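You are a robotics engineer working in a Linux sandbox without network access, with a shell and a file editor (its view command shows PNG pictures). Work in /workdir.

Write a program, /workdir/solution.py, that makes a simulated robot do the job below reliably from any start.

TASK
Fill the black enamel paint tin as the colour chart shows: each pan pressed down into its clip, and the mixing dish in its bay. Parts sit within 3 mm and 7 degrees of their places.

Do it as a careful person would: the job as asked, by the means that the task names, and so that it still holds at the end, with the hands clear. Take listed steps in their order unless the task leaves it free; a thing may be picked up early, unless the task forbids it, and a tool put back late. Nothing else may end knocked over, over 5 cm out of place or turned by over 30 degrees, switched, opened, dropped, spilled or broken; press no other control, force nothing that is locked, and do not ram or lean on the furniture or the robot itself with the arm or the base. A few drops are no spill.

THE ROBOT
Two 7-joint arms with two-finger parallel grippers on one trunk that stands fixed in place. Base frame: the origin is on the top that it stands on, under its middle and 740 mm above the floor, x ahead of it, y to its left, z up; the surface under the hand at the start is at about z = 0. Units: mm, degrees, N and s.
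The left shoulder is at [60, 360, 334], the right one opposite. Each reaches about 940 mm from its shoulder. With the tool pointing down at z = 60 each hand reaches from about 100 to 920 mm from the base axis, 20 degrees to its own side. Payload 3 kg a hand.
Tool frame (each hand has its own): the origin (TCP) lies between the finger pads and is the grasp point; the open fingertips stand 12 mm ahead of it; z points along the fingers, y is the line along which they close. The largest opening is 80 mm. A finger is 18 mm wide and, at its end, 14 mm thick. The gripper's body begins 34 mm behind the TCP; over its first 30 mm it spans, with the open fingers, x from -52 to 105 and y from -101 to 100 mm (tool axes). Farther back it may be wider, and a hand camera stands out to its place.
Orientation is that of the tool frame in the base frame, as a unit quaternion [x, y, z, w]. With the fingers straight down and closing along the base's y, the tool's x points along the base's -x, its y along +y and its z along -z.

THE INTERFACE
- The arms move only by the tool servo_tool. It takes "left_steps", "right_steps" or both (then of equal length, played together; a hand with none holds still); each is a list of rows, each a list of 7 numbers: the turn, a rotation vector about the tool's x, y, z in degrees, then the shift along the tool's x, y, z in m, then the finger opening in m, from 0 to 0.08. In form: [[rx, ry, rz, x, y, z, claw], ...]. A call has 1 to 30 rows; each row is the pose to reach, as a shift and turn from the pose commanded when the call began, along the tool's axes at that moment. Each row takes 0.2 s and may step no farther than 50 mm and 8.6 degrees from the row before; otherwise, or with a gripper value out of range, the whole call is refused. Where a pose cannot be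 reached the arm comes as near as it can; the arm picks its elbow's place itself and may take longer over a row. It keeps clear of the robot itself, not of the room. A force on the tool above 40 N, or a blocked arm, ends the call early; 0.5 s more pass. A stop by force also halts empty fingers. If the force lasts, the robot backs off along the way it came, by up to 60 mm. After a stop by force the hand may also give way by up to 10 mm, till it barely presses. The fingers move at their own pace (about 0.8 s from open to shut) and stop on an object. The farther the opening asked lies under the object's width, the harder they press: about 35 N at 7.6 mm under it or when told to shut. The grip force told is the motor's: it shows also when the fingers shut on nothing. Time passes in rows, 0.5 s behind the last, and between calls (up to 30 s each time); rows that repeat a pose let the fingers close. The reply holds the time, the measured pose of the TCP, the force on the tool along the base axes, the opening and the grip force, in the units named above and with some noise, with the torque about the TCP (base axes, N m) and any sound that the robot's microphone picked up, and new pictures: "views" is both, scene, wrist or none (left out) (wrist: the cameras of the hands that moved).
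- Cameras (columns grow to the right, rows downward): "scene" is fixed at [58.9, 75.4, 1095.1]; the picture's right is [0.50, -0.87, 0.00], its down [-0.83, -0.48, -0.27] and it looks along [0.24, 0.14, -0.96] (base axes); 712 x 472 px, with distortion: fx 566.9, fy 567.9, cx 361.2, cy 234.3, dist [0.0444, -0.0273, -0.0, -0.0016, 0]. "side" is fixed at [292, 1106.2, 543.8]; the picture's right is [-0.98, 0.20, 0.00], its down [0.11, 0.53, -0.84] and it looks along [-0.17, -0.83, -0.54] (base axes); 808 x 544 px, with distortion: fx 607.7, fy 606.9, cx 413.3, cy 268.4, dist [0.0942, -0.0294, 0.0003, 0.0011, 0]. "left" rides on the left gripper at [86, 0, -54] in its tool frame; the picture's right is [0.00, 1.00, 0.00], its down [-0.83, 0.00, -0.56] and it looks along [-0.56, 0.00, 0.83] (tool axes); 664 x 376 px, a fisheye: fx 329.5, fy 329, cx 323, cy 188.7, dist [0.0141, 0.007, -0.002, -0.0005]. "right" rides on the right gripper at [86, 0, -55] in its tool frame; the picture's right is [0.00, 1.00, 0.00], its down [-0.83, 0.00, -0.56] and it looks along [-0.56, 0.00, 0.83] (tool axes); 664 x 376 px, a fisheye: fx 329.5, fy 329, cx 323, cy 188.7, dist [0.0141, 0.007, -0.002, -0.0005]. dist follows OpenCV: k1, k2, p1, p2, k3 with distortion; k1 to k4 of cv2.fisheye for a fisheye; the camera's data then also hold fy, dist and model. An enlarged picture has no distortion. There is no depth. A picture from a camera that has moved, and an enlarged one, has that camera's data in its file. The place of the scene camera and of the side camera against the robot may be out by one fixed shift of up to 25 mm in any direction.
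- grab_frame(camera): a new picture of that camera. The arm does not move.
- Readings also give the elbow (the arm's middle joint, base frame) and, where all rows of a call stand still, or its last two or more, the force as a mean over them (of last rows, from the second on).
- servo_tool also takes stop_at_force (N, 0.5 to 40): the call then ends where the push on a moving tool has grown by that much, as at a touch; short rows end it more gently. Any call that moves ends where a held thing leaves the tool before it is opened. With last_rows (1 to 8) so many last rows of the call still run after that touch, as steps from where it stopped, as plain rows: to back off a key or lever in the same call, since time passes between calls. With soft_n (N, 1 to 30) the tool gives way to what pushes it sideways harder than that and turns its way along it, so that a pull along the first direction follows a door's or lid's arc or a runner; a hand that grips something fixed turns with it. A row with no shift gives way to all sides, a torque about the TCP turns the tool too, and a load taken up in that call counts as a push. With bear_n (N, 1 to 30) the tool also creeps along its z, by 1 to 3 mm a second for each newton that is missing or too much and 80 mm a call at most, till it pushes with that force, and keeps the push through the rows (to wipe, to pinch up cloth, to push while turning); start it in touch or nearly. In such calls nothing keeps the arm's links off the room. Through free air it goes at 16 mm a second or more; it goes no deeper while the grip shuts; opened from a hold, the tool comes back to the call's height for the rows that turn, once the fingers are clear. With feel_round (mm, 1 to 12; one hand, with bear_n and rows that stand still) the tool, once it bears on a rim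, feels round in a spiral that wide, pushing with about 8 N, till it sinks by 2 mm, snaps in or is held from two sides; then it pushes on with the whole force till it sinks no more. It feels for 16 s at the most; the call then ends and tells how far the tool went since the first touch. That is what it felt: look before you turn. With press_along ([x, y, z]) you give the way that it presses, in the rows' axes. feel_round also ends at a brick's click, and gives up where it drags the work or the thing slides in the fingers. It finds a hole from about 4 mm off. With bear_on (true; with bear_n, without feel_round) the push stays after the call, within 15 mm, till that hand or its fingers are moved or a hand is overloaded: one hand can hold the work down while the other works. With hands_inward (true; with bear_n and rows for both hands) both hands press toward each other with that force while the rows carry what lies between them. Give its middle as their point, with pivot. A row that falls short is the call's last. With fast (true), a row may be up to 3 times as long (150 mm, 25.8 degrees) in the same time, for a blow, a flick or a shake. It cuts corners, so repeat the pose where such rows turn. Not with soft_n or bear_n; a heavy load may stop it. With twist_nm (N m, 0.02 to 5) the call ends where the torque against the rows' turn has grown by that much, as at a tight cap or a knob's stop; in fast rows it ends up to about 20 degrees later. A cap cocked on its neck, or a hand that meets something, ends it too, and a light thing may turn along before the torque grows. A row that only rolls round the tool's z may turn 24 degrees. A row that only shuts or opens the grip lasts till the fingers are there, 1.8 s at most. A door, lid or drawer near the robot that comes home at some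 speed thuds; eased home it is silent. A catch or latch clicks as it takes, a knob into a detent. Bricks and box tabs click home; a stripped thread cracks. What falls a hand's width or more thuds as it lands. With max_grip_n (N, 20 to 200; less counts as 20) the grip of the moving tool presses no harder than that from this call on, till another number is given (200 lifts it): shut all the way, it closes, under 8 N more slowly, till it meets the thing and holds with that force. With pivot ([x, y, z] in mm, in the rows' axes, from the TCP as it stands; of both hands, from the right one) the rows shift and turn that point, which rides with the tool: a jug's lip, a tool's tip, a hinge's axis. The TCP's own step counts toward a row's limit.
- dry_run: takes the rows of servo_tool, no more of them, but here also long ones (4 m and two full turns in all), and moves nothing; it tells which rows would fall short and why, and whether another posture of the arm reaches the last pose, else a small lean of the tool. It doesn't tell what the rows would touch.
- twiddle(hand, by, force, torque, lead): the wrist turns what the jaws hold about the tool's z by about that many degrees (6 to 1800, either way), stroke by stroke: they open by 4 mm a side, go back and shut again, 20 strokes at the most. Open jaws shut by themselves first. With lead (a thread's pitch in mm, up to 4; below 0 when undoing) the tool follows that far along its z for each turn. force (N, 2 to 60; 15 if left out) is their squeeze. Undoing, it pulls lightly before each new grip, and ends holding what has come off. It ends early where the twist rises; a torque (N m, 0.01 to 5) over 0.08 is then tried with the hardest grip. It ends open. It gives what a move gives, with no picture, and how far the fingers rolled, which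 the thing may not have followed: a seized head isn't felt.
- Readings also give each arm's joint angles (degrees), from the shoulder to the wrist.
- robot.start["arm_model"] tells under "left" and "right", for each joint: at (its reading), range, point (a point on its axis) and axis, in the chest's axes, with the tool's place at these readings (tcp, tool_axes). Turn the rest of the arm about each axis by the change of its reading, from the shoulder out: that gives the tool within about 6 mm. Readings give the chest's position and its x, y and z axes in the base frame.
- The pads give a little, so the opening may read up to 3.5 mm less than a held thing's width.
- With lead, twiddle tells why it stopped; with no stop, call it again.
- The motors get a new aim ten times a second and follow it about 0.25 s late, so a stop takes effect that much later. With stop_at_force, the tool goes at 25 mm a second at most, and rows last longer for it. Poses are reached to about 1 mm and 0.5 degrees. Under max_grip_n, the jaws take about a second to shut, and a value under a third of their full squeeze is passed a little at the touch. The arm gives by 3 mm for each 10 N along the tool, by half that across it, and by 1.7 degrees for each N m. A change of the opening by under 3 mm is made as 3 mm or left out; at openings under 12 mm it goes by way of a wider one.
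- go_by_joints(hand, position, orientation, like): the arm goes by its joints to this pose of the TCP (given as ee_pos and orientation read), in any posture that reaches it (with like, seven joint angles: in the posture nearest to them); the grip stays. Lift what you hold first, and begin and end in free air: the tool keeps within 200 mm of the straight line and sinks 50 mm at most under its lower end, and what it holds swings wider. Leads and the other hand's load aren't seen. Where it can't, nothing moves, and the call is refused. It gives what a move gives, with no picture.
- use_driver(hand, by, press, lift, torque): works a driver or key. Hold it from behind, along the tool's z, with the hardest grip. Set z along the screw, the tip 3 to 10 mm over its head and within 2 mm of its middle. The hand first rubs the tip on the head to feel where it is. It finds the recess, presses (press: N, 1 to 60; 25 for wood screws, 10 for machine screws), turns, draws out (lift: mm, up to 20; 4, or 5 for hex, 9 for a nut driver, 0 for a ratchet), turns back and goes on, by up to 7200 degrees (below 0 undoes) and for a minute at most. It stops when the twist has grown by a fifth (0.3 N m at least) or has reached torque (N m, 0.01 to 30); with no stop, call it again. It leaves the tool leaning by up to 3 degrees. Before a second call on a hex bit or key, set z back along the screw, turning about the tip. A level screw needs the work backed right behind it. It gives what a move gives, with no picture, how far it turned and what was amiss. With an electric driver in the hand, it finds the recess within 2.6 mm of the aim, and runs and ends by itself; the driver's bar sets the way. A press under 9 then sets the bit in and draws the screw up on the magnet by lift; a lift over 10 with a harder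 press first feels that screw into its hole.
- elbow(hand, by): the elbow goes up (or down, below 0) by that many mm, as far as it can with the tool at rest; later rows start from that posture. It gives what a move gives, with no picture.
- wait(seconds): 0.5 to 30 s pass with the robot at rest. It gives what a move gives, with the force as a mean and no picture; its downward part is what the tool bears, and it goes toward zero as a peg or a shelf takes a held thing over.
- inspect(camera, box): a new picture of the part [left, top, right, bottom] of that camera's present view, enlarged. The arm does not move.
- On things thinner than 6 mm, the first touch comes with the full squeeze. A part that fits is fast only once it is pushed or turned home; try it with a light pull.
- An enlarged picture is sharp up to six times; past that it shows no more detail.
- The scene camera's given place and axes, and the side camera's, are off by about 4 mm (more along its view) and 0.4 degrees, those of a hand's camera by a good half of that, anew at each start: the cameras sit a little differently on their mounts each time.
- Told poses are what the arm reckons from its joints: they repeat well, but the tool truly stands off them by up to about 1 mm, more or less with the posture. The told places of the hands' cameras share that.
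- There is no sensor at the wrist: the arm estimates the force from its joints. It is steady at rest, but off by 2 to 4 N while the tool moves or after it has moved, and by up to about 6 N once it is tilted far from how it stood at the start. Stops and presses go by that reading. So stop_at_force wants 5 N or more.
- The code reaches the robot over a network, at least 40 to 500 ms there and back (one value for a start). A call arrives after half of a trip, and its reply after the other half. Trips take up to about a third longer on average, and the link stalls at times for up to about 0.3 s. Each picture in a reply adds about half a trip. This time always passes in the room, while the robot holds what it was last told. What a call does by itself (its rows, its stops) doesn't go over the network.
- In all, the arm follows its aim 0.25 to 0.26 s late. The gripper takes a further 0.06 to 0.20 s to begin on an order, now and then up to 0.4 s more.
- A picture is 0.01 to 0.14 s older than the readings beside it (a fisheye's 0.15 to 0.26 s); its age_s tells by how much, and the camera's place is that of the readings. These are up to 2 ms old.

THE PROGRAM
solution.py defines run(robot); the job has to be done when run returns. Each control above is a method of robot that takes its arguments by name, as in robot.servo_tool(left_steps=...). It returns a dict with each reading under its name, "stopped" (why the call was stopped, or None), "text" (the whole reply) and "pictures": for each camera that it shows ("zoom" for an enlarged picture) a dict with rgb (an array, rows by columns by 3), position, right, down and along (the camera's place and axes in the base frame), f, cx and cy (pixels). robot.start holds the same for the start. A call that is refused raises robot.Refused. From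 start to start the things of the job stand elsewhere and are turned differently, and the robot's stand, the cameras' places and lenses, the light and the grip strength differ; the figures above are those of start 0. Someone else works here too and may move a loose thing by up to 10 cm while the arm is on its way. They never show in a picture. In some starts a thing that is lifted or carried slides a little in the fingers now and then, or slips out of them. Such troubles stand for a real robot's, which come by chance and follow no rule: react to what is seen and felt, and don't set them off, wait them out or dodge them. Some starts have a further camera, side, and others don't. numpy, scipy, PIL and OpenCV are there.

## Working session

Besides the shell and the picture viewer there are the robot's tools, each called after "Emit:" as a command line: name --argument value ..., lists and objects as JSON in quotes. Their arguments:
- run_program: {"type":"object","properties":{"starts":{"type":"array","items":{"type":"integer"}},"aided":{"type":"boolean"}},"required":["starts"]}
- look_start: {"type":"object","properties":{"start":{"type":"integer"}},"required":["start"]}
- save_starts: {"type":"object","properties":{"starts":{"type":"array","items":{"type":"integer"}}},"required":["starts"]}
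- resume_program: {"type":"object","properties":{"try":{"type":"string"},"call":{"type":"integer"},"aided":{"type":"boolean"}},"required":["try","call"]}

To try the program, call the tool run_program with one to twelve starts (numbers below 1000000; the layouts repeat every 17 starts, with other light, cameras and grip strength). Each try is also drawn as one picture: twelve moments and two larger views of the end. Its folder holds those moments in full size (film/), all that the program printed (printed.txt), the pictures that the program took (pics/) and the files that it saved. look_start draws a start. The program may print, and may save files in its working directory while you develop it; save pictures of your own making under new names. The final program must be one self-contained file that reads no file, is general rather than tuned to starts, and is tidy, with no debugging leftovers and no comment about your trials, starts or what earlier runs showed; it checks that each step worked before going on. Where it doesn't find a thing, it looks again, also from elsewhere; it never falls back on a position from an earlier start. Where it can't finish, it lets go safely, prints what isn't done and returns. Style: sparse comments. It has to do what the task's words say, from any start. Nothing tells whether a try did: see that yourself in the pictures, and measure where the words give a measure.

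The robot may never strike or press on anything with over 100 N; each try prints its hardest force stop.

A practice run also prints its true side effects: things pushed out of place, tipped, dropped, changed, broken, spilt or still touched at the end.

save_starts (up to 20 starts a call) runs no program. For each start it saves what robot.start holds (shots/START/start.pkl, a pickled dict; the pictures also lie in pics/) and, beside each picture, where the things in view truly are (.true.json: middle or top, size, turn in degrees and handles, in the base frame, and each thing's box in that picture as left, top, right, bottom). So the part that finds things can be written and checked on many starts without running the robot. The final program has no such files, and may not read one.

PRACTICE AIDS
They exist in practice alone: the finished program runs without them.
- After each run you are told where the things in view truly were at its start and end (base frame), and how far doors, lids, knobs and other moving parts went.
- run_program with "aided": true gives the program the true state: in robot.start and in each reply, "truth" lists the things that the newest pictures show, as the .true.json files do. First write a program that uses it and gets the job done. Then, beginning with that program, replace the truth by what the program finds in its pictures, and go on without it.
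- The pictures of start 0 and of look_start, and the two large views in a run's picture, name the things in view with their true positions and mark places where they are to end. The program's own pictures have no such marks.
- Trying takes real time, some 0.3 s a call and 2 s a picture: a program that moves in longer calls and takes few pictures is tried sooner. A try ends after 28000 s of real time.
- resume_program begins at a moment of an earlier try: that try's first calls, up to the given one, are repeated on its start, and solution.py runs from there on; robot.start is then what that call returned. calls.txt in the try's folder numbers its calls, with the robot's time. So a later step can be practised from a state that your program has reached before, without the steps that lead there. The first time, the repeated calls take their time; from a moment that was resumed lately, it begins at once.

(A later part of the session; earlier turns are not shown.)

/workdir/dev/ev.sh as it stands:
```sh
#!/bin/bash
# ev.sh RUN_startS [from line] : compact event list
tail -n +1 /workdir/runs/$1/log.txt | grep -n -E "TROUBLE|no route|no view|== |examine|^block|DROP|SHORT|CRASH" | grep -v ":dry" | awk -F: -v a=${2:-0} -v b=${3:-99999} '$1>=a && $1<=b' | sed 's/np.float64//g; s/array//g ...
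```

Emit:
run_program --starts '[124,133,136,138,139,141,147,148,150,143,144,145]'

```text
start 124: the program ran to its end; ended at 930 s after 564 calls; force stops 0; side effects: none; picture: runs/030_start124/film.png
truly, at the start (base frame, mm): black enamel paint tin middle [307.0, 157.0, 11.0], turned -85.0 degrees; lemon watercolour pan middle [460.0, 550.0, 6.0], turned 39.0 degrees; orange watercolour pan middle [169.0, 29.0, 6.0], turned 165.0 degrees; scarlet watercolour pan middle [25.0, -151.0, 6.0], turned -169.0 degrees; rose watercolour pan middle [404.0, 591.0, 6.0], turned 164.0 degrees; violet watercolour pan middle [297.0, -129.0, 12.0], turned 177.0 degrees; cobalt watercolour pan middle [288.0, -29.0, 12.0], turned 144.0 degrees; sky watercolour pan middle [221.0, -271.0, 6.0], turned -91.0 degrees; teal watercolour pan middle [180.0, 543.0, 6.0], turned -143.0 degrees; lime watercolour pan middle [435.0, 368.0, 6.0], turned 114.0 degrees; forest watercolour pan middle [467.0, -22.0, 6.0], turned 158.0 degrees; ochre watercolour pan middle [447.0, 425.0, 6.0], turned 40.0 degrees; sienna watercolour pan middle [329.0, 353.0, 12.0], turned 160.0 degrees; maroon watercolour pan middle [475.0, -232.0, 6.0], turned -44.0 degrees; grey watercolour pan middle [185.0, 314.0, 6.0], turned 167.0 degrees; black watercolour pan middle [177.0, -226.0, 6.0], turned -78.0 degrees
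truly, at the end (base frame, mm): black enamel paint tin middle [307.0, 158.0, 11.0], turned -85.0 degrees; lemon watercolour pan middle [322.0, 268.0, 14.0], turned 95.0 degrees; orange watercolour pan middle [324.0, 245.0, 14.0], turned 95.0 degrees; scarlet watercolour pan middle [326.0, 223.0, 14.0], turned 95.0 degrees; rose watercolour pan middle [328.0, 200.0, 14.0], turned -85.0 degrees; violet watercolour pan middle [330.0, 178.0, 14.0], turned 95.0 degrees; cobalt watercolour pan middle [332.0, 156.0, 14.0], turned 95.0 degrees; sky watercolour pan middle [334.0, 133.0, 14.0], turned 95.0 degrees; teal watercolour pan middle [336.0, 111.0, 14.0], turned 95.0 degrees; lime watercolour pan middle [272.0, 263.0, 14.0], turned 95.0 degrees; forest watercolour pan middle [274.0, 241.0, 14.0], turned -85.0 degrees; ochre watercolour pan middle [276.0, 218.0, 14.0], turned -85.0 degrees; sienna watercolour pan middle [278.0, 196.0, 14.0], turned 95.0 degrees; maroon watercolour pan middle [280.0, 174.0, 14.0], turned 95.0 degrees; grey watercolour pan middle [282.0, 152.0, 14.0], turned 95.0 degrees; black watercolour pan middle [284.0, 128.0, 14.0], turned 95.0 degrees
A step failed (there is no room for the fingers); looking again.
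A step failed (the part is not where it was); looking again.
The tin is filled as the chart shows.

start 133: the program ran to its end; ended at 1450 s after 817 calls; force stops 2, the hardest at 47 N; side effects: none; picture: runs/030_start133/film.png
truly, at the start (base frame, mm): black enamel paint tin middle [292.0, 357.0, 11.0], turned -78.0 degrees; lemon watercolour pan middle [164.0, 286.0, 6.0], turned 176.0 degrees; orange watercolour pan middle [393.0, 590.0, 6.0], turned -109.0 degrees; scarlet watercolour pan middle [444.0, 129.0, 6.0], turned 1.0 degrees; rose watercolour pan middle [394.0, 541.0, 6.0], turned -81.0 degrees; violet watercolour pan middle [574.0, 79.0, 6.0], turned -54.0 degrees; cobalt watercolour pan middle [277.0, -37.0, 6.0], turned -8.0 degrees; sky watercolour pan middle [326.0, 31.0, 12.0], turned -112.0 degrees; teal watercolour pan middle [353.0, 763.0, 6.0], turned 18.0 degrees; lime watercolour pan middle [130.0, 544.0, 6.0], turned -82.0 degrees; forest watercolour pan middle [336.0, 177.0, 12.0], turned 75.0 degrees; ochre watercolour pan middle [431.0, 648.0, 6.0], turned 140.0 degrees; sienna watercolour pan middle [322.0, 632.0, 12.0], turned -164.0 degrees; maroon watercolour pan middle [246.0, 163.0, 12.0], turned -101.0 degrees; grey watercolour pan middle [22.0, 696.0, 6.0], turned -84.0 degrees; black watercolour pan middle [401.0, -50.0, 6.0], turned -123.0 degrees
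truly, at the end (base frame, mm): black enamel paint tin middle [291.0, 358.0, 11.0], turned -77.0 degrees; lemon watercolour pan middle [292.0, 469.0, 14.0], turned -77.0 degrees; orange watercolour pan middle [297.0, 447.0, 14.0], turned 103.0 degrees; scarlet watercolour pan middle [302.0, 425.0, 14.0], turned -77.0 degrees; rose watercolour pan middle [307.0, 403.0, 14.0], turned -77.0 degrees; violet watercolour pan middle [312.0, 381.0, 14.0], turned -77.0 degrees; cobalt watercolour pan middle [317.0, 359.0, 14.0], turned 103.0 degrees; sky watercolour pan middle [322.0, 337.0, 14.0], turned -77.0 degrees; teal watercolour pan middle [327.0, 315.0, 14.0], turned 103.0 degrees; lime watercolour pan middle [243.0, 458.0, 14.0], turned -77.0 degrees; forest watercolour pan middle [248.0, 437.0, 14.0], turned -77.0 degrees; ochre watercolour pan middle [253.0, 414.0, 14.0], turned -77.0 degrees; sienna watercolour pan middle [258.0, 392.0, 14.0], turned 103.0 degrees; maroon watercolour pan middle [263.0, 370.0, 14.0], turned 103.0 degrees; grey watercolour pan middle [268.0, 349.0, 14.0], turned 103.0 degrees; black watercolour pan middle [273.0, 327.0, 14.0], turned -77.0 degrees
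A step failed (there is no way to get there); looking again.
A step failed (the part is not down in its place); looking again.
A step failed (the part is not where it was); looking again.
A step failed (the left arm was stopped: stopped (left hand): the held thing left the tool; the commanded pose is now the measured one); looking again.
The tin is filled as the chart shows.

start 136: the program ran to its end; ended at 906 s after 573 calls; force stops 1, the hardest at 40 N; side effects: none; picture: runs/030_start136/film.png
truly, at the start (base frame, mm): black enamel paint tin middle [302.0, 264.0, 11.0], turned -97.0 degrees; lemon watercolour pan middle [371.0, 436.0, 6.0], turned -129.0 degrees; orange watercolour pan middle [388.0, 541.0, 6.0], turned 117.0 degrees; scarlet watercolour pan middle [348.0, 63.0, 12.0], turned -91.0 degrees; rose watercolour pan middle [382.0, 592.0, 6.0], turned -86.0 degrees; violet watercolour pan middle [226.0, -80.0, 12.0], turned -26.0 degrees; cobalt watercolour pan middle [174.0, -173.0, 6.0], turned -64.0 degrees; sky watercolour pan middle [448.0, 95.0, 6.0], turned -130.0 degrees; teal watercolour pan middle [108.0, 605.0, 6.0], turned -154.0 degrees; lime watercolour pan middle [236.0, 562.0, 12.0], turned -33.0 degrees; forest watercolour pan middle [537.0, -60.0, 6.0], turned -81.0 degrees; ochre watercolour pan middle [258.0, 679.0, 6.0], turned 36.0 degrees; sienna watercolour pan middle [422.0, 441.0, 6.0], turned -78.0 degrees; maroon watercolour pan middle [83.0, -21.0, 6.0], turned -144.0 degrees; grey watercolour pan middle [229.0, 507.0, 12.0], turned -160.0 degrees; black watercolour pan middle [270.0, -196.0, 6.0], turned -174.0 degrees
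truly, at the end (base frame, mm): black enamel paint tin middle [302.0, 264.0, 11.0], turned -97.0 degrees; lemon watercolour pan middle [341.0, 369.0, 14.0], turned -97.0 degrees; orange watercolour pan middle [338.0, 346.0, 14.0], turned 83.0 degrees; scarlet watercolour pan middle [335.0, 324.0, 14.0], turned -97.0 degrees; rose watercolour pan middle [332.0, 302.0, 14.0], turned 83.0 degrees; violet watercolour pan middle [329.0, 280.0, 14.0], turned 83.0 degrees; cobalt watercolour pan middle [326.0, 257.0, 14.0], turned -97.0 degrees; sky watercolour pan middle [324.0, 235.0, 14.0], turned -97.0 degrees; teal watercolour pan middle [321.0, 213.0, 14.0], turned 83.0 degrees; lime watercolour pan middle [291.0, 376.0, 14.0], turned 83.0 degrees; forest watercolour pan middle [288.0, 353.0, 14.0], turned -97.0 degrees; ochre watercolour pan middle [285.0, 330.0, 14.0], turned 83.0 degrees; sienna watercolour pan middle [282.0, 308.0, 14.0], turned 83.0 degrees; maroon watercolour pan middle [280.0, 286.0, 14.0], turned 83.0 degrees; grey watercolour pan middle [277.0, 264.0, 14.0], turned 83.0 degrees; black watercolour pan middle [274.0, 241.0, 14.0], turned 83.0 degrees
The tin is filled as the chart shows.

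start 138: the program ran to its end; ended at 1080 s after 604 calls; force stops 1, the hardest at 40 N; side effects: none; picture: runs/030_start138/film.png
truly, at the start (base frame, mm): black enamel paint tin middle [273.0, 160.0, 11.0], turned -89.0 degrees; lemon watercolour pan middle [401.0, 548.0, 6.0], turned 1.0 degrees; scarlet watercolour pan middle [263.0, -131.0, 12.0], turned 26.0 degrees; rose watercolour pan middle [236.0, 499.0, 12.0], turned -103.0 degrees; violet watercolour pan middle [84.0, 104.0, 6.0], turned -73.0 degrees; cobalt watercolour pan middle [288.0, -55.0, 12.0], turned 151.0 degrees; sky watercolour pan middle [246.0, -23.0, 12.0], turned -95.0 degrees; teal watercolour pan middle [158.0, 102.0, 6.0], turned 9.0 degrees; lime watercolour pan middle [408.0, 342.0, 6.0], turned -137.0 degrees; forest watercolour pan middle [79.0, 36.0, 6.0], turned 87.0 degrees; ochre watercolour pan middle [113.0, 237.0, 6.0], turned -6.0 degrees; sienna watercolour pan middle [408.0, 400.0, 6.0], turned -10.0 degrees; maroon watercolour pan middle [180.0, -224.0, 6.0], turned -166.0 degrees; grey watercolour pan middle [305.0, 568.0, 6.0], turned -79.0 degrees; black watercolour pan middle [85.0, -49.0, 6.0], turned -37.0 degrees; white watercolour pan middle [257.0, -253.0, 6.0], turned 13.0 degrees
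truly, at the end (base frame, mm): black enamel paint tin middle [273.0, 160.0, 11.0], turned -89.0 degrees; lemon watercolour pan middle [296.0, 268.0, 14.0], turned -89.0 degrees; orange watercolour pan middle [297.0, 246.0, 14.0], turned 91.0 degrees; scarlet watercolour pan middle [297.0, 224.0, 14.0], turned 91.0 degrees; rose watercolour pan middle [297.0, 201.0, 14.0], turned 91.0 degrees; violet watercolour pan middle [298.0, 179.0, 14.0], turned -89.0 degrees; cobalt watercolour pan middle [298.0, 156.0, 14.0], turned 91.0 degrees; sky watercolour pan middle [299.0, 134.0, 14.0], turned -89.0 degrees; teal watercolour pan middle [299.0, 112.0, 14.0], turned -89.0 degrees; lime watercolour pan middle [246.0, 268.0, 14.0], turned -89.0 degrees; forest watercolour pan middle [246.0, 246.0, 14.0], turned 91.0 degrees; ochre watercolour pan middle [247.0, 222.0, 14.0], turned 91.0 degrees; sienna watercolour pan middle [247.0, 200.0, 14.0], turned -89.0 degrees; maroon watercolour pan middle [248.0, 177.0, 14.0], turned 91.0 degrees; grey watercolour pan middle [248.0, 156.0, 14.0], turned -89.0 degrees; black watercolour pan middle [249.0, 132.0, 14.0], turned -89.0 degrees
A step failed (the part is not where it was); looking again.
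The tin is filled as the chart shows.

start 139: the program ran to its end; ended at 1302 s after 700 calls; force stops 0; side effects: none; picture: runs/030_start139/film.png
truly, at the start (base frame, mm): black enamel paint tin middle [314.0, 67.0, 11.0], turned -168.0 degrees; lemon watercolour pan middle [449.0, 229.0, 6.0], turned -123.0 degrees; orange watercolour pan middle [441.0, 460.0, 6.0], turned -3.0 degrees; scarlet watercolour pan middle [315.0, -329.0, 6.0], turned -34.0 degrees; rose watercolour pan middle [513.0, 351.0, 6.0], turned -62.0 degrees; violet watercolour pan middle [440.0, -179.0, 6.0], turned 8.0 degrees; cobalt watercolour pan middle [404.0, -319.0, 6.0], turned -113.0 degrees; sky watercolour pan middle [296.0, -238.0, 12.0], turned -29.0 degrees; teal watercolour pan middle [252.0, 334.0, 12.0], turned 70.0 degrees; lime watercolour pan middle [164.0, 442.0, 6.0], turned -43.0 degrees; forest watercolour pan middle [293.0, -161.0, 12.0], turned -167.0 degrees; ochre watercolour pan middle [265.0, 489.0, 6.0], turned 80.0 degrees; sienna watercolour pan middle [351.0, 348.0, 12.0], turned -11.0 degrees; maroon watercolour pan middle [108.0, -103.0, 6.0], turned -152.0 degrees; grey watercolour pan middle [189.0, 387.0, 6.0], turned 140.0 degrees; black watercolour pan middle [169.0, -69.0, 6.0], turned 42.0 degrees
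truly, at the end (base frame, mm): black enamel paint tin middle [314.0, 67.0, 11.0], turned -168.0 degrees; lemon watercolour pan middle [425.0, 65.0, 14.0], turned 12.0 degrees; orange watercolour pan middle [403.0, 61.0, 14.0], turned 12.0 degrees; scarlet watercolour pan middle [381.0, 56.0, 14.0], turned 12.0 degrees; rose watercolour pan middle [360.0, 51.0, 14.0], turned -168.0 degrees; violet watercolour pan middle [337.0, 46.0, 14.0], turned 12.0 degrees; cobalt watercolour pan middle [316.0, 41.0, 14.0], turned -168.0 degrees; sky watercolour pan middle [294.0, 37.0, 14.0], turned 12.0 degrees; teal watercolour pan middle [272.0, 32.0, 14.0], turned 12.0 degrees; lime watercolour pan middle [414.0, 114.0, 14.0], turned -168.0 degrees; forest watercolour pan middle [392.0, 110.0, 14.0], turned -168.0 degrees; ochre watercolour pan middle [371.0, 105.0, 14.0], turned 12.0 degrees; sienna watercolour pan middle [349.0, 100.0, 14.0], turned 12.0 degrees; maroon watercolour pan middle [327.0, 95.0, 14.0], turned -168.0 degrees; grey watercolour pan middle [305.0, 90.0, 14.0], turned -168.0 degrees; black watercolour pan middle [283.0, 86.0, 14.0], turned -168.0 degrees
A step failed (the part is not where it was); looking again.
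A step failed (the part is not where it was); looking again.
The tin is filled as the chart shows.

start 141: the program ran to its end; ended at 955 s after 613 calls; force stops 2, the hardest at 40 N; side effects: none; picture: runs/030_start141/film.png
truly, at the start (base frame, mm): black enamel paint tin middle [307.0, 157.0, 11.0], turned -85.0 degrees; lemon watercolour pan middle [460.0, 550.0, 6.0], turned 39.0 degrees; orange watercolour pan middle [169.0, 29.0, 6.0], turned 165.0 degrees; scarlet watercolour pan middle [25.0, -151.0, 6.0], turned -169.0 degrees; rose watercolour pan middle [404.0, 591.0, 6.0], turned 164.0 degrees; violet watercolour pan middle [297.0, -129.0, 12.0], turned 177.0 degrees; cobalt watercolour pan middle [288.0, -29.0, 12.0], turned 144.0 degrees; sky watercolour pan middle [221.0, -271.0, 6.0], turned -91.0 degrees; teal watercolour pan middle [180.0, 543.0, 6.0], turned -143.0 degrees; lime watercolour pan middle [435.0, 368.0, 6.0], turned 114.0 degrees; forest watercolour pan middle [467.0, -22.0, 6.0], turned 158.0 degrees; ochre watercolour pan middle [447.0, 425.0, 6.0], turned 40.0 degrees; sienna watercolour pan middle [329.0, 353.0, 12.0], turned 160.0 degrees; maroon watercolour pan middle [475.0, -232.0, 6.0], turned -44.0 degrees; grey watercolour pan middle [185.0, 314.0, 6.0], turned 167.0 degrees; black watercolour pan middle [177.0, -226.0, 6.0], turned -78.0 degrees
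truly, at the end (base frame, mm): black enamel paint tin middle [306.0, 158.0, 11.0], turned -85.0 degrees; lemon watercolour pan middle [322.0, 268.0, 14.0], turned -85.0 degrees; orange watercolour pan middle [324.0, 246.0, 14.0], turned 95.0 degrees; scarlet watercolour pan middle [326.0, 224.0, 14.0], turned 95.0 degrees; rose watercolour pan middle [328.0, 201.0, 14.0], turned -85.0 degrees; violet watercolour pan middle [330.0, 178.0, 14.0], turned 95.0 degrees; cobalt watercolour pan middle [332.0, 157.0, 14.0], turned 95.0 degrees; sky watercolour pan middle [334.0, 133.0, 14.0], turned 95.0 degrees; teal watercolour pan middle [336.0, 111.0, 14.0], turned 95.0 degrees; lime watercolour pan middle [272.0, 264.0, 14.0], turned 95.0 degrees; forest watercolour pan middle [274.0, 242.0, 14.0], turned -85.0 degrees; ochre watercolour pan middle [276.0, 219.0, 14.0], turned -85.0 degrees; sienna watercolour pan middle [278.0, 197.0, 14.0], turned 95.0 degrees; maroon watercolour pan middle [280.0, 175.0, 14.0], turned 95.0 degrees; grey watercolour pan middle [282.0, 152.0, 14.0], turned 95.0 degrees; black watercolour pan middle [284.0, 130.0, 14.0], turned 95.0 degrees
A step failed (there is no room for the fingers); looking again.
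A step failed (the part is not where it was); looking again.
The tin is filled as the chart shows.

start 147: the program ran to its end; ended at 977 s after 585 calls; force stops 1, the hardest at 40 N; side effects: none; picture: runs/030_start147/film.png
truly, at the start (base frame, mm): black enamel paint tin middle [295.0, 62.0, 11.0], turned -92.0 degrees; lemon watercolour pan middle [139.0, 433.0, 6.0], turned -9.0 degrees; orange watercolour pan middle [466.0, 317.0, 6.0], turned -41.0 degrees; scarlet watercolour pan middle [344.0, -287.0, 12.0], turned -18.0 degrees; rose watercolour pan middle [387.0, 304.0, 6.0], turned 131.0 degrees; violet watercolour pan middle [442.0, -172.0, 6.0], turned 31.0 degrees; cobalt watercolour pan middle [249.0, -221.0, 12.0], turned 28.0 degrees; sky watercolour pan middle [300.0, -367.0, 6.0], turned 139.0 degrees; teal watercolour pan middle [247.0, 323.0, 12.0], turned -13.0 degrees; lime watercolour pan middle [269.0, 477.0, 6.0], turned 129.0 degrees; forest watercolour pan middle [181.0, 110.0, 6.0], turned 122.0 degrees; ochre watercolour pan middle [279.0, 248.0, 12.0], turned -94.0 degrees; sienna watercolour pan middle [78.0, 141.0, 6.0], turned 118.0 degrees; maroon watercolour pan middle [453.0, -107.0, 6.0], turned 78.0 degrees; grey watercolour pan middle [391.0, 249.0, 6.0], turned 150.0 degrees; black watercolour pan middle [225.0, -406.0, 6.0], turned -5.0 degrees
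truly, at the end (base frame, mm): black enamel paint tin middle [295.0, 62.0, 11.0], turned -92.0 degrees; lemon watercolour pan middle [324.0, 170.0, 14.0], turned -92.0 degrees; orange watercolour pan middle [323.0, 146.0, 14.0], turned -92.0 degrees; scarlet watercolour pan middle [322.0, 125.0, 14.0], turned -92.0 degrees; rose watercolour pan middle [321.0, 102.0, 14.0], turned 88.0 degrees; violet watercolour pan middle [320.0, 79.0, 14.0], turned 88.0 degrees; cobalt watercolour pan middle [320.0, 57.0, 14.0], turned 88.0 degrees; sky watercolour pan middle [319.0, 35.0, 14.0], turned 88.0 degrees; teal watercolour pan middle [318.0, 12.0, 14.0], turned -92.0 degrees; lime watercolour pan middle [273.0, 171.0, 14.0], turned 88.0 degrees; forest watercolour pan middle [273.0, 149.0, 14.0], turned 88.0 degrees; ochre watercolour pan middle [272.0, 127.0, 14.0], turned -92.0 degrees; sienna watercolour pan middle [271.0, 104.0, 14.0], turned 88.0 degrees; maroon watercolour pan middle [270.0, 82.0, 14.0], turned 88.0 degrees; grey watercolour pan middle [269.0, 58.0, 14.0], turned 88.0 degrees; black watercolour pan middle [269.0, 36.0, 14.0], turned -92.0 degrees
A step failed (the hand did not get to the part); looking again.
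The tin is filled as the chart shows.

start 148: the program ran to its end; ended at 1109 s after 693 calls; force stops 0; side effects: none; picture: runs/030_start148/film.png
truly, at the start (base frame, mm): black enamel paint tin middle [279.0, 264.0, 11.0], turned -84.0 degrees; lemon watercolour pan middle [171.0, 358.0, 6.0], turned -160.0 degrees; orange watercolour pan middle [225.0, 457.0, 12.0], turned -15.0 degrees; scarlet watercolour pan middle [76.0, -63.0, 6.0], turned 154.0 degrees; rose watercolour pan middle [78.0, 637.0, 6.0], turned 52.0 degrees; violet watercolour pan middle [482.0, 70.0, 6.0], turned 24.0 degrees; cobalt watercolour pan middle [346.0, -173.0, 6.0], turned -91.0 degrees; sky watercolour pan middle [197.0, -164.0, 6.0], turned -10.0 degrees; teal watercolour pan middle [389.0, 556.0, 6.0], turned -2.0 degrees; lime watercolour pan middle [238.0, 556.0, 12.0], turned -35.0 degrees; ochre watercolour pan middle [321.0, 464.0, 12.0], turned -13.0 degrees; sienna watercolour pan middle [293.0, 691.0, 6.0], turned 100.0 degrees; maroon watercolour pan middle [526.0, 87.0, 6.0], turned 178.0 degrees; grey watercolour pan middle [374.0, 628.0, 6.0], turned 171.0 degrees; black watercolour pan middle [275.0, -199.0, 6.0], turned -78.0 degrees; white watercolour pan middle [298.0, -4.0, 12.0], turned -124.0 degrees
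truly, at the end (base frame, mm): black enamel paint tin middle [280.0, 266.0, 11.0], turned -84.0 degrees; lemon watercolour pan middle [293.0, 376.0, 14.0], turned 96.0 degrees; orange watercolour pan middle [295.0, 354.0, 14.0], turned -84.0 degrees; scarlet watercolour pan middle [298.0, 331.0, 14.0], turned 96.0 degrees; rose watercolour pan middle [300.0, 309.0, 16.0], turned -84.0 degrees; violet watercolour pan middle [303.0, 287.0, 14.0], turned 96.0 degrees; cobalt watercolour pan middle [305.0, 264.0, 14.0], turned 96.0 degrees; sky watercolour pan middle [307.0, 242.0, 14.0], turned 96.0 degrees; teal watercolour pan middle [310.0, 219.0, 14.0], turned -84.0 degrees; lime watercolour pan middle [243.0, 371.0, 14.0], turned -84.0 degrees; forest watercolour pan middle [246.0, 349.0, 14.0], turned -84.0 degrees; ochre watercolour pan middle [248.0, 326.0, 14.0], turned -84.0 degrees; sienna watercolour pan middle [250.0, 304.0, 14.0], turned -84.0 degrees; maroon watercolour pan middle [253.0, 282.0, 14.0], turned -84.0 degrees; grey watercolour pan middle [255.0, 259.0, 14.0], turned 96.0 degrees; black watercolour pan middle [257.0, 237.0, 14.0], turned -84.0 degrees
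A step failed (the fingers did not close on the part); looking again.
A step failed (the part is not down in its place); looking again.
Not in the tin: pan 4 of the upper row

start 150: the program ran to its end; ended at 1115 s after 646 calls; force stops 0; side effects: none; picture: runs/030_start150/film.png
truly, at the start (base frame, mm): black enamel paint tin middle [292.0, 357.0, 11.0], turned -78.0 degrees; lemon watercolour pan middle [164.0, 286.0, 6.0], turned 176.0 degrees; orange watercolour pan middle [393.0, 590.0, 6.0], turned -109.0 degrees; scarlet watercolour pan middle [444.0, 129.0, 6.0], turned 0.0 degrees; rose watercolour pan middle [394.0, 541.0, 6.0], turned -81.0 degrees; violet watercolour pan middle [574.0, 79.0, 6.0], turned -54.0 degrees; cobalt watercolour pan middle [277.0, -37.0, 6.0], turned -8.0 degrees; sky watercolour pan middle [326.0, 31.0, 12.0], turned -112.0 degrees; teal watercolour pan middle [353.0, 762.0, 6.0], turned 18.0 degrees; lime watercolour pan middle [130.0, 544.0, 6.0], turned -82.0 degrees; forest watercolour pan middle [336.0, 177.0, 12.0], turned 75.0 degrees; ochre watercolour pan middle [431.0, 647.0, 6.0], turned 140.0 degrees; sienna watercolour pan middle [322.0, 632.0, 12.0], turned -164.0 degrees; maroon watercolour pan middle [246.0, 163.0, 12.0], turned -101.0 degrees; grey watercolour pan middle [22.0, 696.0, 6.0], turned -84.0 degrees; black watercolour pan middle [401.0, -50.0, 6.0], turned -123.0 degrees
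truly, at the end (base frame, mm): black enamel paint tin middle [291.0, 358.0, 11.0], turned -78.0 degrees; lemon watercolour pan middle [293.0, 469.0, 14.0], turned -78.0 degrees; orange watercolour pan middle [297.0, 447.0, 14.0], turned -78.0 degrees; scarlet watercolour pan middle [302.0, 425.0, 14.0], turned -78.0 degrees; rose watercolour pan middle [307.0, 404.0, 14.0], turned 102.0 degrees; violet watercolour pan middle [312.0, 381.0, 14.0], turned -78.0 degrees; cobalt watercolour pan middle [317.0, 359.0, 14.0], turned 102.0 degrees; sky watercolour pan middle [322.0, 337.0, 14.0], turned -78.0 degrees; teal watercolour pan middle [326.0, 315.0, 14.0], turned 102.0 degrees; lime watercolour pan middle [244.0, 458.0, 14.0], turned -78.0 degrees; forest watercolour pan middle [249.0, 436.0, 14.0], turned -78.0 degrees; ochre watercolour pan middle [253.0, 414.0, 14.0], turned -78.0 degrees; sienna watercolour pan middle [258.0, 392.0, 14.0], turned -78.0 degrees; maroon watercolour pan middle [263.0, 371.0, 14.0], turned 102.0 degrees; grey watercolour pan middle [268.0, 349.0, 14.0], turned 102.0 degrees; black watercolour pan middle [273.0, 326.0, 14.0], turned -78.0 degrees
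A step failed (there is no way to get there); looking again.
A step failed (the right arm was stopped: stopped (right hand): the held thing left the tool; the commanded pose is now the measured one); looking again.
The tin is filled as the chart shows.

start 143: the program ran to its end; ended at 875 s after 610 calls; force stops 0; side effects: none; picture: runs/030_start143/film.png
truly, at the start (base frame, mm): black enamel paint tin middle [214.0, -2.0, 11.0], turned 9.0 degrees; lemon watercolour pan middle [368.0, 274.0, 6.0], turned 128.0 degrees; orange watercolour pan middle [240.0, 410.0, 12.0], turned -83.0 degrees; scarlet watercolour pan middle [436.0, -52.0, 6.0], turned 173.0 degrees; rose watercolour pan middle [296.0, 286.0, 12.0], turned -118.0 degrees; violet watercolour pan middle [425.0, 10.0, 6.0], turned -39.0 degrees; cobalt watercolour pan middle [269.0, -127.0, 12.0], turned 122.0 degrees; sky watercolour pan middle [46.0, -152.0, 6.0], turned 24.0 degrees; teal watercolour pan middle [368.0, 375.0, 6.0], turned 72.0 degrees; lime watercolour pan middle [354.0, 199.0, 6.0], turned 86.0 degrees; forest watercolour pan middle [400.0, -334.0, 6.0], turned -7.0 degrees; ochre watercolour pan middle [390.0, 87.0, 6.0], turned 145.0 degrees; sienna watercolour pan middle [383.0, 148.0, 6.0], turned 90.0 degrees; maroon watercolour pan middle [172.0, -119.0, 6.0], turned -91.0 degrees; grey watercolour pan middle [296.0, 382.0, 12.0], turned -159.0 degrees; black watercolour pan middle [381.0, -184.0, 12.0], turned -113.0 degrees
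truly, at the end (base frame, mm): black enamel paint tin middle [214.0, -1.0, 11.0], turned 9.0 degrees; lemon watercolour pan middle [103.0, 6.0, 14.0], turned 9.0 degrees; orange watercolour pan middle [125.0, 9.0, 14.0], turned 9.0 degrees; scarlet watercolour pan middle [148.0, 13.0, 14.0], turned 9.0 degrees; rose watercolour pan middle [170.0, 17.0, 14.0], turned 9.0 degrees; violet watercolour pan middle [192.0, 20.0, 14.0], turned 9.0 degrees; cobalt watercolour pan middle [214.0, 24.0, 14.0], turned -171.0 degrees; sky watercolour pan middle [236.0, 28.0, 14.0], turned 9.0 degrees; teal watercolour pan middle [258.0, 31.0, 14.0], turned 9.0 degrees; lime watercolour pan middle [112.0, -44.0, 14.0], turned -171.0 degrees; forest watercolour pan middle [133.0, -40.0, 14.0], turned -171.0 degrees; ochre watercolour pan middle [155.0, -37.0, 14.0], turned 9.0 degrees; sienna watercolour pan middle [178.0, -33.0, 14.0], turned 9.0 degrees; maroon watercolour pan middle [200.0, -29.0, 14.0], turned 9.0 degrees; grey watercolour pan middle [222.0, -25.0, 14.0], turned -171.0 degrees; black watercolour pan middle [244.0, -22.0, 14.0], turned -171.0 degrees
The tin is filled as the chart shows.

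start 144: the program ran to its end; ended at 982 s after 627 calls; force stops 1, the hardest at 40 N; side effects: none; picture: runs/030_start144/film.png
truly, at the start (base frame, mm): black enamel paint tin middle [270.0, 160.0, 11.0], turned -90.0 degrees; lemon watercolour pan middle [307.0, 476.0, 12.0], turned 116.0 degrees; orange watercolour pan middle [406.0, 407.0, 6.0], turned -41.0 degrees; scarlet watercolour pan middle [273.0, -153.0, 12.0], turned 125.0 degrees; rose watercolour pan middle [180.0, 508.0, 6.0], turned -121.0 degrees; violet watercolour pan middle [428.0, -256.0, 6.0], turned -67.0 degrees; cobalt watercolour pan middle [168.0, -232.0, 6.0], turned 180.0 degrees; sky watercolour pan middle [116.0, 0.0, 6.0], turned 132.0 degrees; teal watercolour pan middle [378.0, 461.0, 6.0], turned -166.0 degrees; lime watercolour pan middle [380.0, 552.0, 6.0], turned 11.0 degrees; forest watercolour pan middle [375.0, -108.0, 12.0], turned -167.0 degrees; ochre watercolour pan middle [74.0, 212.0, 6.0], turned -126.0 degrees; sienna watercolour pan middle [254.0, 576.0, 6.0], turned 26.0 degrees; maroon watercolour pan middle [136.0, 88.0, 6.0], turned 179.0 degrees; grey watercolour pan middle [405.0, 332.0, 6.0], turned -144.0 degrees; black watercolour pan middle [306.0, -94.0, 12.0], turned -41.0 degrees
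truly, at the end (base frame, mm): black enamel paint tin middle [270.0, 160.0, 11.0], turned -90.0 degrees; lemon watercolour pan middle [295.0, 269.0, 14.0], turned 90.0 degrees; orange watercolour pan middle [295.0, 246.0, 14.0], turned 90.0 degrees; scarlet watercolour pan middle [295.0, 224.0, 14.0], turned 90.0 degrees; rose watercolour pan middle [295.0, 201.0, 14.0], turned 90.0 degrees; violet watercolour pan middle [295.0, 178.0, 14.0], turned -90.0 degrees; cobalt watercolour pan middle [295.0, 156.0, 14.0], turned 90.0 degrees; sky watercolour pan middle [295.0, 134.0, 14.0], turned 90.0 degrees; teal watercolour pan middle [295.0, 111.0, 14.0], turned 90.0 degrees; lime watercolour pan middle [245.0, 268.0, 14.0], turned -90.0 degrees; forest watercolour pan middle [245.0, 247.0, 14.0], turned -90.0 degrees; ochre watercolour pan middle [245.0, 224.0, 14.0], turned -90.0 degrees; sienna watercolour pan middle [245.0, 201.0, 14.0], turned 90.0 degrees; maroon watercolour pan middle [245.0, 179.0, 14.0], turned -90.0 degrees; grey watercolour pan middle [245.0, 157.0, 14.0], turned -90.0 degrees; black watercolour pan middle [245.0, 134.0, 14.0], turned -90.0 degrees
A step failed (there is no room for the fingers); looking again.
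A step failed (the part is not where it was); looking again.
The tin is filled as the chart shows.

start 145: the program ran to its end; ended at 874 s after 552 calls; force stops 1, the hardest at 40 N; side effects: none; picture: runs/030_start145/film.png
truly, at the start (base frame, mm): black enamel paint tin middle [310.0, 264.0, 11.0], turned -91.0 degrees; lemon watercolour pan middle [294.0, 507.0, 12.0], turned 6.0 degrees; orange watercolour pan middle [270.0, 679.0, 6.0], turned 164.0 degrees; scarlet watercolour pan middle [229.0, 29.0, 12.0], turned 82.0 degrees; rose watercolour pan middle [191.0, 218.0, 6.0], turned -121.0 degrees; violet watercolour pan middle [100.0, 106.0, 6.0], turned 95.0 degrees; cobalt watercolour pan middle [315.0, -1.0, 12.0], turned -153.0 degrees; sky watercolour pan middle [93.0, 8.0, 6.0], turned 28.0 degrees; teal watercolour pan middle [380.0, 515.0, 6.0], turned -33.0 degrees; lime watercolour pan middle [376.0, 447.0, 6.0], turned 13.0 degrees; forest watercolour pan middle [473.0, 66.0, 6.0], turned 28.0 degrees; ochre watercolour pan middle [481.0, 658.0, 6.0], turned -85.0 degrees; sienna watercolour pan middle [211.0, 522.0, 12.0], turned -15.0 degrees; maroon watercolour pan middle [400.0, -25.0, 12.0], turned 56.0 degrees; grey watercolour pan middle [298.0, 598.0, 12.0], turned 16.0 degrees; black watercolour pan middle [230.0, -24.0, 12.0], turned 169.0 degrees
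truly, at the end (base frame, mm): black enamel paint tin middle [310.0, 264.0, 11.0], turned -90.0 degrees; lemon watercolour pan middle [335.0, 373.0, 14.0], turned 90.0 degrees; orange watercolour pan middle [335.0, 351.0, 14.0], turned 90.0 degrees; scarlet watercolour pan middle [335.0, 328.0, 14.0], turned 90.0 degrees; rose watercolour pan middle [335.0, 305.0, 14.0], turned -90.0 degrees; violet watercolour pan middle [335.0, 282.0, 14.0], turned 90.0 degrees; cobalt watercolour pan middle [335.0, 260.0, 14.0], turned 90.0 degrees; sky watercolour pan middle [335.0, 238.0, 14.0], turned -90.0 degrees; teal watercolour pan middle [335.0, 216.0, 14.0], turned -90.0 degrees; lime watercolour pan middle [285.0, 373.0, 14.0], turned 90.0 degrees; forest watercolour pan middle [285.0, 351.0, 14.0], turned 90.0 degrees; ochre watercolour pan middle [285.0, 328.0, 14.0], turned -90.0 degrees; sienna watercolour pan middle [285.0, 305.0, 14.0], turned -90.0 degrees; maroon watercolour pan middle [285.0, 283.0, 14.0], turned 90.0 degrees; grey watercolour pan middle [285.0, 260.0, 14.0], turned -90.0 degrees; black watercolour pan middle [285.0, 238.0, 14.0], turned -90.0 degrees
A step failed (there is no room for the fingers); looking again.
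A step failed (there is no room for the fingers); looking again.
The tin is filled as the chart shows.
```

```bash
cd /workdir; dev/ev.sh 030_start148; echo; dev/ev.sh 030_start133; echo; dev/ev.sh 030_start124
```

```text
72:== direct 7 left s0l10 19 [386.7 556.1 0 ]|107:== direct 4 right s0l0 7 [481.1 70 0 ]|122:T the fingers did not close on the part |131:== direct 4 right s0l0 5 [475 -19.7 0 ]|163:== direct 15 right s0l0 2 [297.2 -3.2 6 ]|195:== direct 2 right s0l-20 19 [ 76 -65.6 0 ]|231:== direct 5 right s180l-10 12 [ 345.1 -173.8 0 ]|266:== direct 6 right s180l-10 20 [ 195.9 -164.9 0 ]|299:== direct 3 left s0l40 21 [ 76.3 638.5 0 ]|333:T the part is not down in its place |351:ex 3 [299 309 10] None|352:== direct 8 left s270l45 23 [236.1 556.6 6 ]|382:== direct 13 left s180l40 20 [371.2 628.2 0 ]|416:== direct 1 left s180l45 34 [223.2 458.2 6 ]|447:== direct 10 left s180l45 33 [318.6 465.1 6 ]|478:== direct 11 left s0l10 29 [291.8 692.7 0 ]|515:== direct 14 left s180l-20 37 [ 273.7 -199.7 0 ]|549:== slide 0 right 26 [172.1 359.9 0 ] [185 286 0]|585:ex 3 [298 309 10] None|586:== direct 0 right s180l-20 14 [182.8 284.3 0 ]|619:== stage 12 right s90l-10 2 [526 85.1 0 ] [460 110 0]|640:== direct 12 right s180l0 5 [460.4 110.3 0 ]|673:== stage 9 right s0l-20 19 [ 34.7 231.2 0 ] [160 150 0]|695:== direct 9 right s270l-10 12 [159.5 150 0 ]|728:== direct 16 right s180l0 2 [378.4 -4.4 6 ]|771:ex 3 [299 309 10] None|787:ex 3 [300 310 10] None|802:ex 3 [299 309 10] None|821:ex 3 [300 310 10] None|

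71:== direct 4 right s0l0 8 [572.3 80.8 0 ]|107:== direct 6 right s0l0 5 [325.2 32.4 6 ]|141:== direct 12 right s0l10 11 [244.6 163.5 6 ]|177:== direct 14 right s180l0 6 [400.4 -47.8 0 ]|210:== direct 2 right s180l-20 14 [442.6 129.8 0 ]|244:== direct 5 right s180l-20 20 [276.9 -35.6 0 ]|280:== direct 9 right s0l-20 20 [335.6 177.4 6 ]|302:T there is no way to get there |316:== direct 9 right s0l20 23 [280.4 130.5 6 ]|350:== direct 1 left s0l0 25 [393.1 589.3 0 ]|389:T the part is not down in its place |409:block 1.3 19.0 [300 442 10]|410:ex 3 [297 446 10] 1.3, 19, [298, 445, 11]|411:== stage None right s180l30 21 [298.1 445.2 10.9] [280 130 0]|440:== direct 1 right s0l-20 13 [277.5 129 6 ]|446:T the part is not where it was |453:== direct 1 right s0l-20 15 [304.8 52.2 6 ]|486:== direct 3 left s0l10 24 [393.9 541.3 0 ]|524:== direct 7 left s180l30 24 [352.2 762.4 0 ]|559:== direct 8 left s0l50 30 [128.8 543.8 0 ]|592:== direct 10 left s180l20 29 [431.4 647.3 -0 ]|629:== direct 11 left s0l20 35 [320.7 631.3 6 ]|643:T the left arm was stopped: stopped left hand: the held thing left the tool;|659:block 1.74 19.0 [293 621 5]|660:block 0.88 12.0 [292 621 0]|661:ex 3 [292 621 6] 1.74, 19, [293, 621, 6]|662:== roll left s180l-25 [19 30 12] [292.7 621.1 5.7] [140 550 9]|693:no view [140.4502635 540.14212751 10 ]|696:no view [140.4502635 540.14212751 10 ]|697:no view [140.4502635 540.14212751 10 ]|701:block 1.6 12.0 [145 557 -1]|702:block 1.04 12.0 [148 557 5]|703:ex 3 [141 550 0] 1.6, 12, [145, 557, 0]|704:== roll left s180l-5 [12 30 19] [144.7 557 0 ] [140 550 5]|730:== direct 13 left s0l10 30 [ 21.5 694.9 0 ]|766:== direct 15 right s0l45 31 [131.8 -6.7 0 ]|803:== slide 0 right 19 [164.9 287.1 0 ] [180 286 0]|821:== stage 0 right s0l-20 8 [180 284.9 0 ] [200 250 0]|845:== direct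 0 left s180l45 29 [199.8 250 0 ]|880:== stage 11 left s0l40 14 [139.5 561.5 0 ] [200 250 0]|901:== direct 11 right s0l30 17 [200.2 249.9 0 ]|940:== direct 16 right s180l0 4 [376.2 98.6 6 ]|

71:== direct 4 left s180l10 9 [ 298.6 -128.9 6 ]|103:== direct 5 left s180l10 10 [289.2 -28.6 6 ]|134:== direct 6 left s0l10 8 [ 222.3 -269.4 0 ]|142:T there is no room for the fingers |149:== direct 12 left s0l10 16 [ 477.1 -232.4 -0 ]|182:== direct 14 left s0l10 12 [ 176.2 -227.6 0 ]|214:== direct 1 right s0l0 5 [169.8 29.8 0 ]|248:== direct 9 right s180l0 3 [468.7 -21.8 0 ]|280:== direct 11 right s0l10 5 [328.3 353.7 6 ]|313:== direct 2 right s180l-10 24 [ 25.8 -149.9 0 ]|350:== direct 8 right s0l-20 6 [433.3 367.9 0 ]|384:== direct 15 right s0l-10 3 [146.3 204 0 ]|416:== direct 0 left s180l10 21 [460.5 548.3 0 ]|424:T the part is not where it was |430:== direct 0 left s0l10 20 [423.2 494.6 0 ]|463:== direct 6 left s180l-20 14 [ 220.5 -271.9 0 ]|496:== direct 7 left s0l40 21 [178.6 542.3 0 ]|530:== direct 10 left s0l30 14 [448 426.7 0 ]|563:== direct 13 right s0l-20 26 [183.9 314.5 0 ]|600:== stage 3 left s270l-10 6 [404.1 591.5 0 ] [420 390 0]|623:== direct 3 left s0l10 16 [420 390 0]|654:== direct 16 left s0l10 3 [ 378.2 -103.5 6 ]|
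```

```bash
cd /workdir && sed -n '299,352p' runs/030_start148/log.txt | sed 's/ q [-0-9 ]* F/ F/' | cut -c1-150; echo; sed -n '366,392p' runs/030_start133/log.txt | sed 's/ q [-0-9 ]* F/ F/' | cut -c1-150
```

```text
== direct 3 left Grasp(spin=0, lean=40, shift=0, depth=5.2, margin=4.0) 21 [ 76.3 638.5   0. ]
    388.3 l [366.9 360.  641.9] w 33.8 F [-1.3, 0.0, 1.4]  
    390.4 r [539.  -36.8 401.8] w 15.8 F [-0.2, 1.4, 0.7]  
    392.3 r [ 366.7 -360.3  642.5] w 15.8 F [1.0, 1.7, 0.7]  
    394.9 l [376.5 642.1 335.7] w 33.8 F [-1.5, -0.5, 0.4]  
    396.8 l [ 89.6 654.3  57.2] w 33.8 F [-0.2, -0.8, 0.9]  
picture 64 left zoom
sight [ 76.3 638.5   0. ] [ 77.58 637.51  -0.12] 51.9 20 0.84
    399.7 l [ 78.9 638.8  34.1] w 33.8 F [-0.7, -1.1, 0.1]  
    401.9 l [ 78.9 638.4  22.4] w 33.8 F [-1.5, -1.4, 0.7]  
there [ 0.35 -0.33  0.47]
    403.0 l [ 79.  638.5  22.3] w 28.9 F [-1.3, -1.1, 0.2]  
picture 65 left zoom
    404.7 l [ 78.9 638.5  35.8] w 28.9 F [-0.5, -1.5, -1.3]  
    406.0 l [ 90.3 653.9  56.8] w 28.9 F [-1.1, -1.4, -1.4]  
    408.5 l [303.1 284.1  64.9] w 28.9 F [-2.3, 0.8, 0.9]  
picture 66 left zoom
held 0.0 0.82 0.82 
picture 67 left zoom
tin [280.88 264.42   0.  ] -83.72 32 0.68
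    411.0 l [301.1 306.3  47.1] w 28.9 F [-3.6, -0.2, 2.4]  
    414.7 l [300.5 306.2  32.6] w 28.9 F [-3.7, 0.4, 3.3] stopped in row 15 (left hand): the force on the tool changed by as much as was asked; the co
seat 8 [-0.99  0.07  2.67]
    417.8 l [300.3 306.1  29.9] w 28.9 F [-4.1, 0.5, 4.1] stopped in row 12 (left hand): the force on the tool changed by as much as was asked; the co
seat 26 [-1.19 -0.03 -0.03]
    419.2 l [301.5 307.2  30. ] w 34.9 F [-3.3, 0.9, 1.1]  
    420.5 l [301.3 307.   41.7] w 34.9 F [-2.6, 0.4, 0.9]  
    421.5 l [301.4 307.   41.6] w 15.8 F [-2.6, 0.3, 0.9]  
    422.4 l [301.4 307.   41.6] w 15.8 F [-2.5, 0.3, 0.9]  
    425.1 l [301.9 306.8  41.4] w 16.1 F [-2.1, 0.3, 5.4] stopped in row 10 (left hand): the force on the tool changed by as much as was asked; the co
press 24 [0.48 0.07 6.27]
    428.2 l [302.  306.7  39.5] w 15.8 F [-3.0, 0.2, 2.1] stopped in row 12 (left hand): the force on the tool changed by as much as was asked; the co
press 33 [ 0.58 -0.03  4.37]
    429.3 l [301.9 306.8  43. ] w 15.8 F [-3.2, 0.2, 2.0]  
TROUBLE the part is not down in its place 
    430.8 l [301.9 306.6  57.7] w 15.8 F [-4.0, 1.7, -0.3]  
    432.3 l [304.1 286.4  86.3] w 15.8 F [-4.3, 1.1, 0.8]  
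    434.5 l [360.7 326.3 226.2] w 15.8 F [-2.1, -0.2, 0.1]  
picture 68 left whole
picture 69 left zoom
find tin 0.65 [278.9 266.9  -0.3]
   old 278 0.68 new 278 0.68
    440.5 l [365.  345.6 339.7] w 15.8 F [-1.1, -0.5, 0.3]  
picture 70 left whole
picture 71 left zoom
    444.7 l [320.1 279.4 370.7] w 15.8 F [-0.8, 0.5, 1.4]  
    448.2 l [291.4 218.7 340.2] w 15.8 F [-1.2, 0.4, 1.2]  
picture 72 left whole
picture 73 left zoom
    452.7 l [218.3 345.4 340.2] w 15.8 F [0.0, -0.3, 1.6]  
picture 74 left whole
picture 75 left zoom
examine 3 [299. 309.  10.] None
== direct 8 left Grasp(spin=270, lean=45, shift=0, depth=3.0, margin=4.0) 23 [236.1 556.6   6. ]

    542.4 l [392.7 589.2  61.1] w 28.6 F [1.4, 1.1, -3.6]  
    545.0 l [398.8 546.6  53.6] w 28.6 F [0.5, 2.0, -1.2]  
refused left [-69.  21.  63. 158. 122. -22. -29.] from [-51.  17.  31. 156.  61.  -5.   4.] 2
    547.2 l [357.3 510.5  54.5] w 28.6 F [1.7, 1.7, -1.4]  
    548.9 l [298.1 447.5  69.1] w 28.6 F [1.8, 0.6, -1.7]  
picture 71 left zoom
held 0.0 0.72 0.72 
picture 72 left zoom
tin [291.94 358.18   0.  ] -77.39 41 0.63
    552.3 l [298.4 446.7  43.9] w 28.6 F [1.4, 1.2, -1.3]  
    556.7 l [298.2 446.7  26.9] w 28.6 F [2.9, 0.0, 2.1] stopped in row 18 (left hand): the force on the tool changed by as much as was asked; the com
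seat 8 [ 0.5  -0.46 -0.1 ]
    559.1 l [296.9 446.3  26.8] w 28.6 F [1.6, -0.5, 3.1] stopped in row 8 (left hand): the force on the tool changed by as much as was asked; the com
seat 26 [-0.8  -0.86 -0.2 ]
    561.8 l [296.1 446.   26.7] w 34.8 F [-0.9, 0.1, 0.6]  
    563.2 l [297.6 446.9  39.4] w 34.8 F [-0.1, 1.5, -1.9]  
    564.4 l [297.6 446.7  39.1] w 15.7 F [0.0, 1.3, -2.0]  
    565.5 l [297.6 446.7  39.1] w 15.7 F [0.1, 1.3, -1.9]  
    568.9 l [296.6 446.3  33. ] w 15.7 F [1.6, 0.9, 0.0] stopped in row 13 (left hand): the force on the tool changed by as much as was asked; the com
press 24 [-1.1  -0.86  0.8 ]
    571.5 l [297.8 446.   34.4] w 15.7 F [0.1, 1.7, -1.7] stopped in row 7 (left hand): the force on the tool passed its limit at 47 N (the readings a
press 33 [ 0.1  -1.16  2.2 ]
    572.8 l [297.6 447.6  39.9] w 15.7 F [0.7, 0.1, -1.2]  
TROUBLE the part is not down in its place 
    574.5 l [297.4 447.9  54.5] w 15.7 F [2.5, 1.3, -2.3]  
    576.1 l [297.3 448.4  90.2] w 15.7 F [0.1, 0.5, -2.9]  
    578.9 l [449.1 467.7 127.8] w 15.7 F [1.0, 2.0, 0.3]  
```

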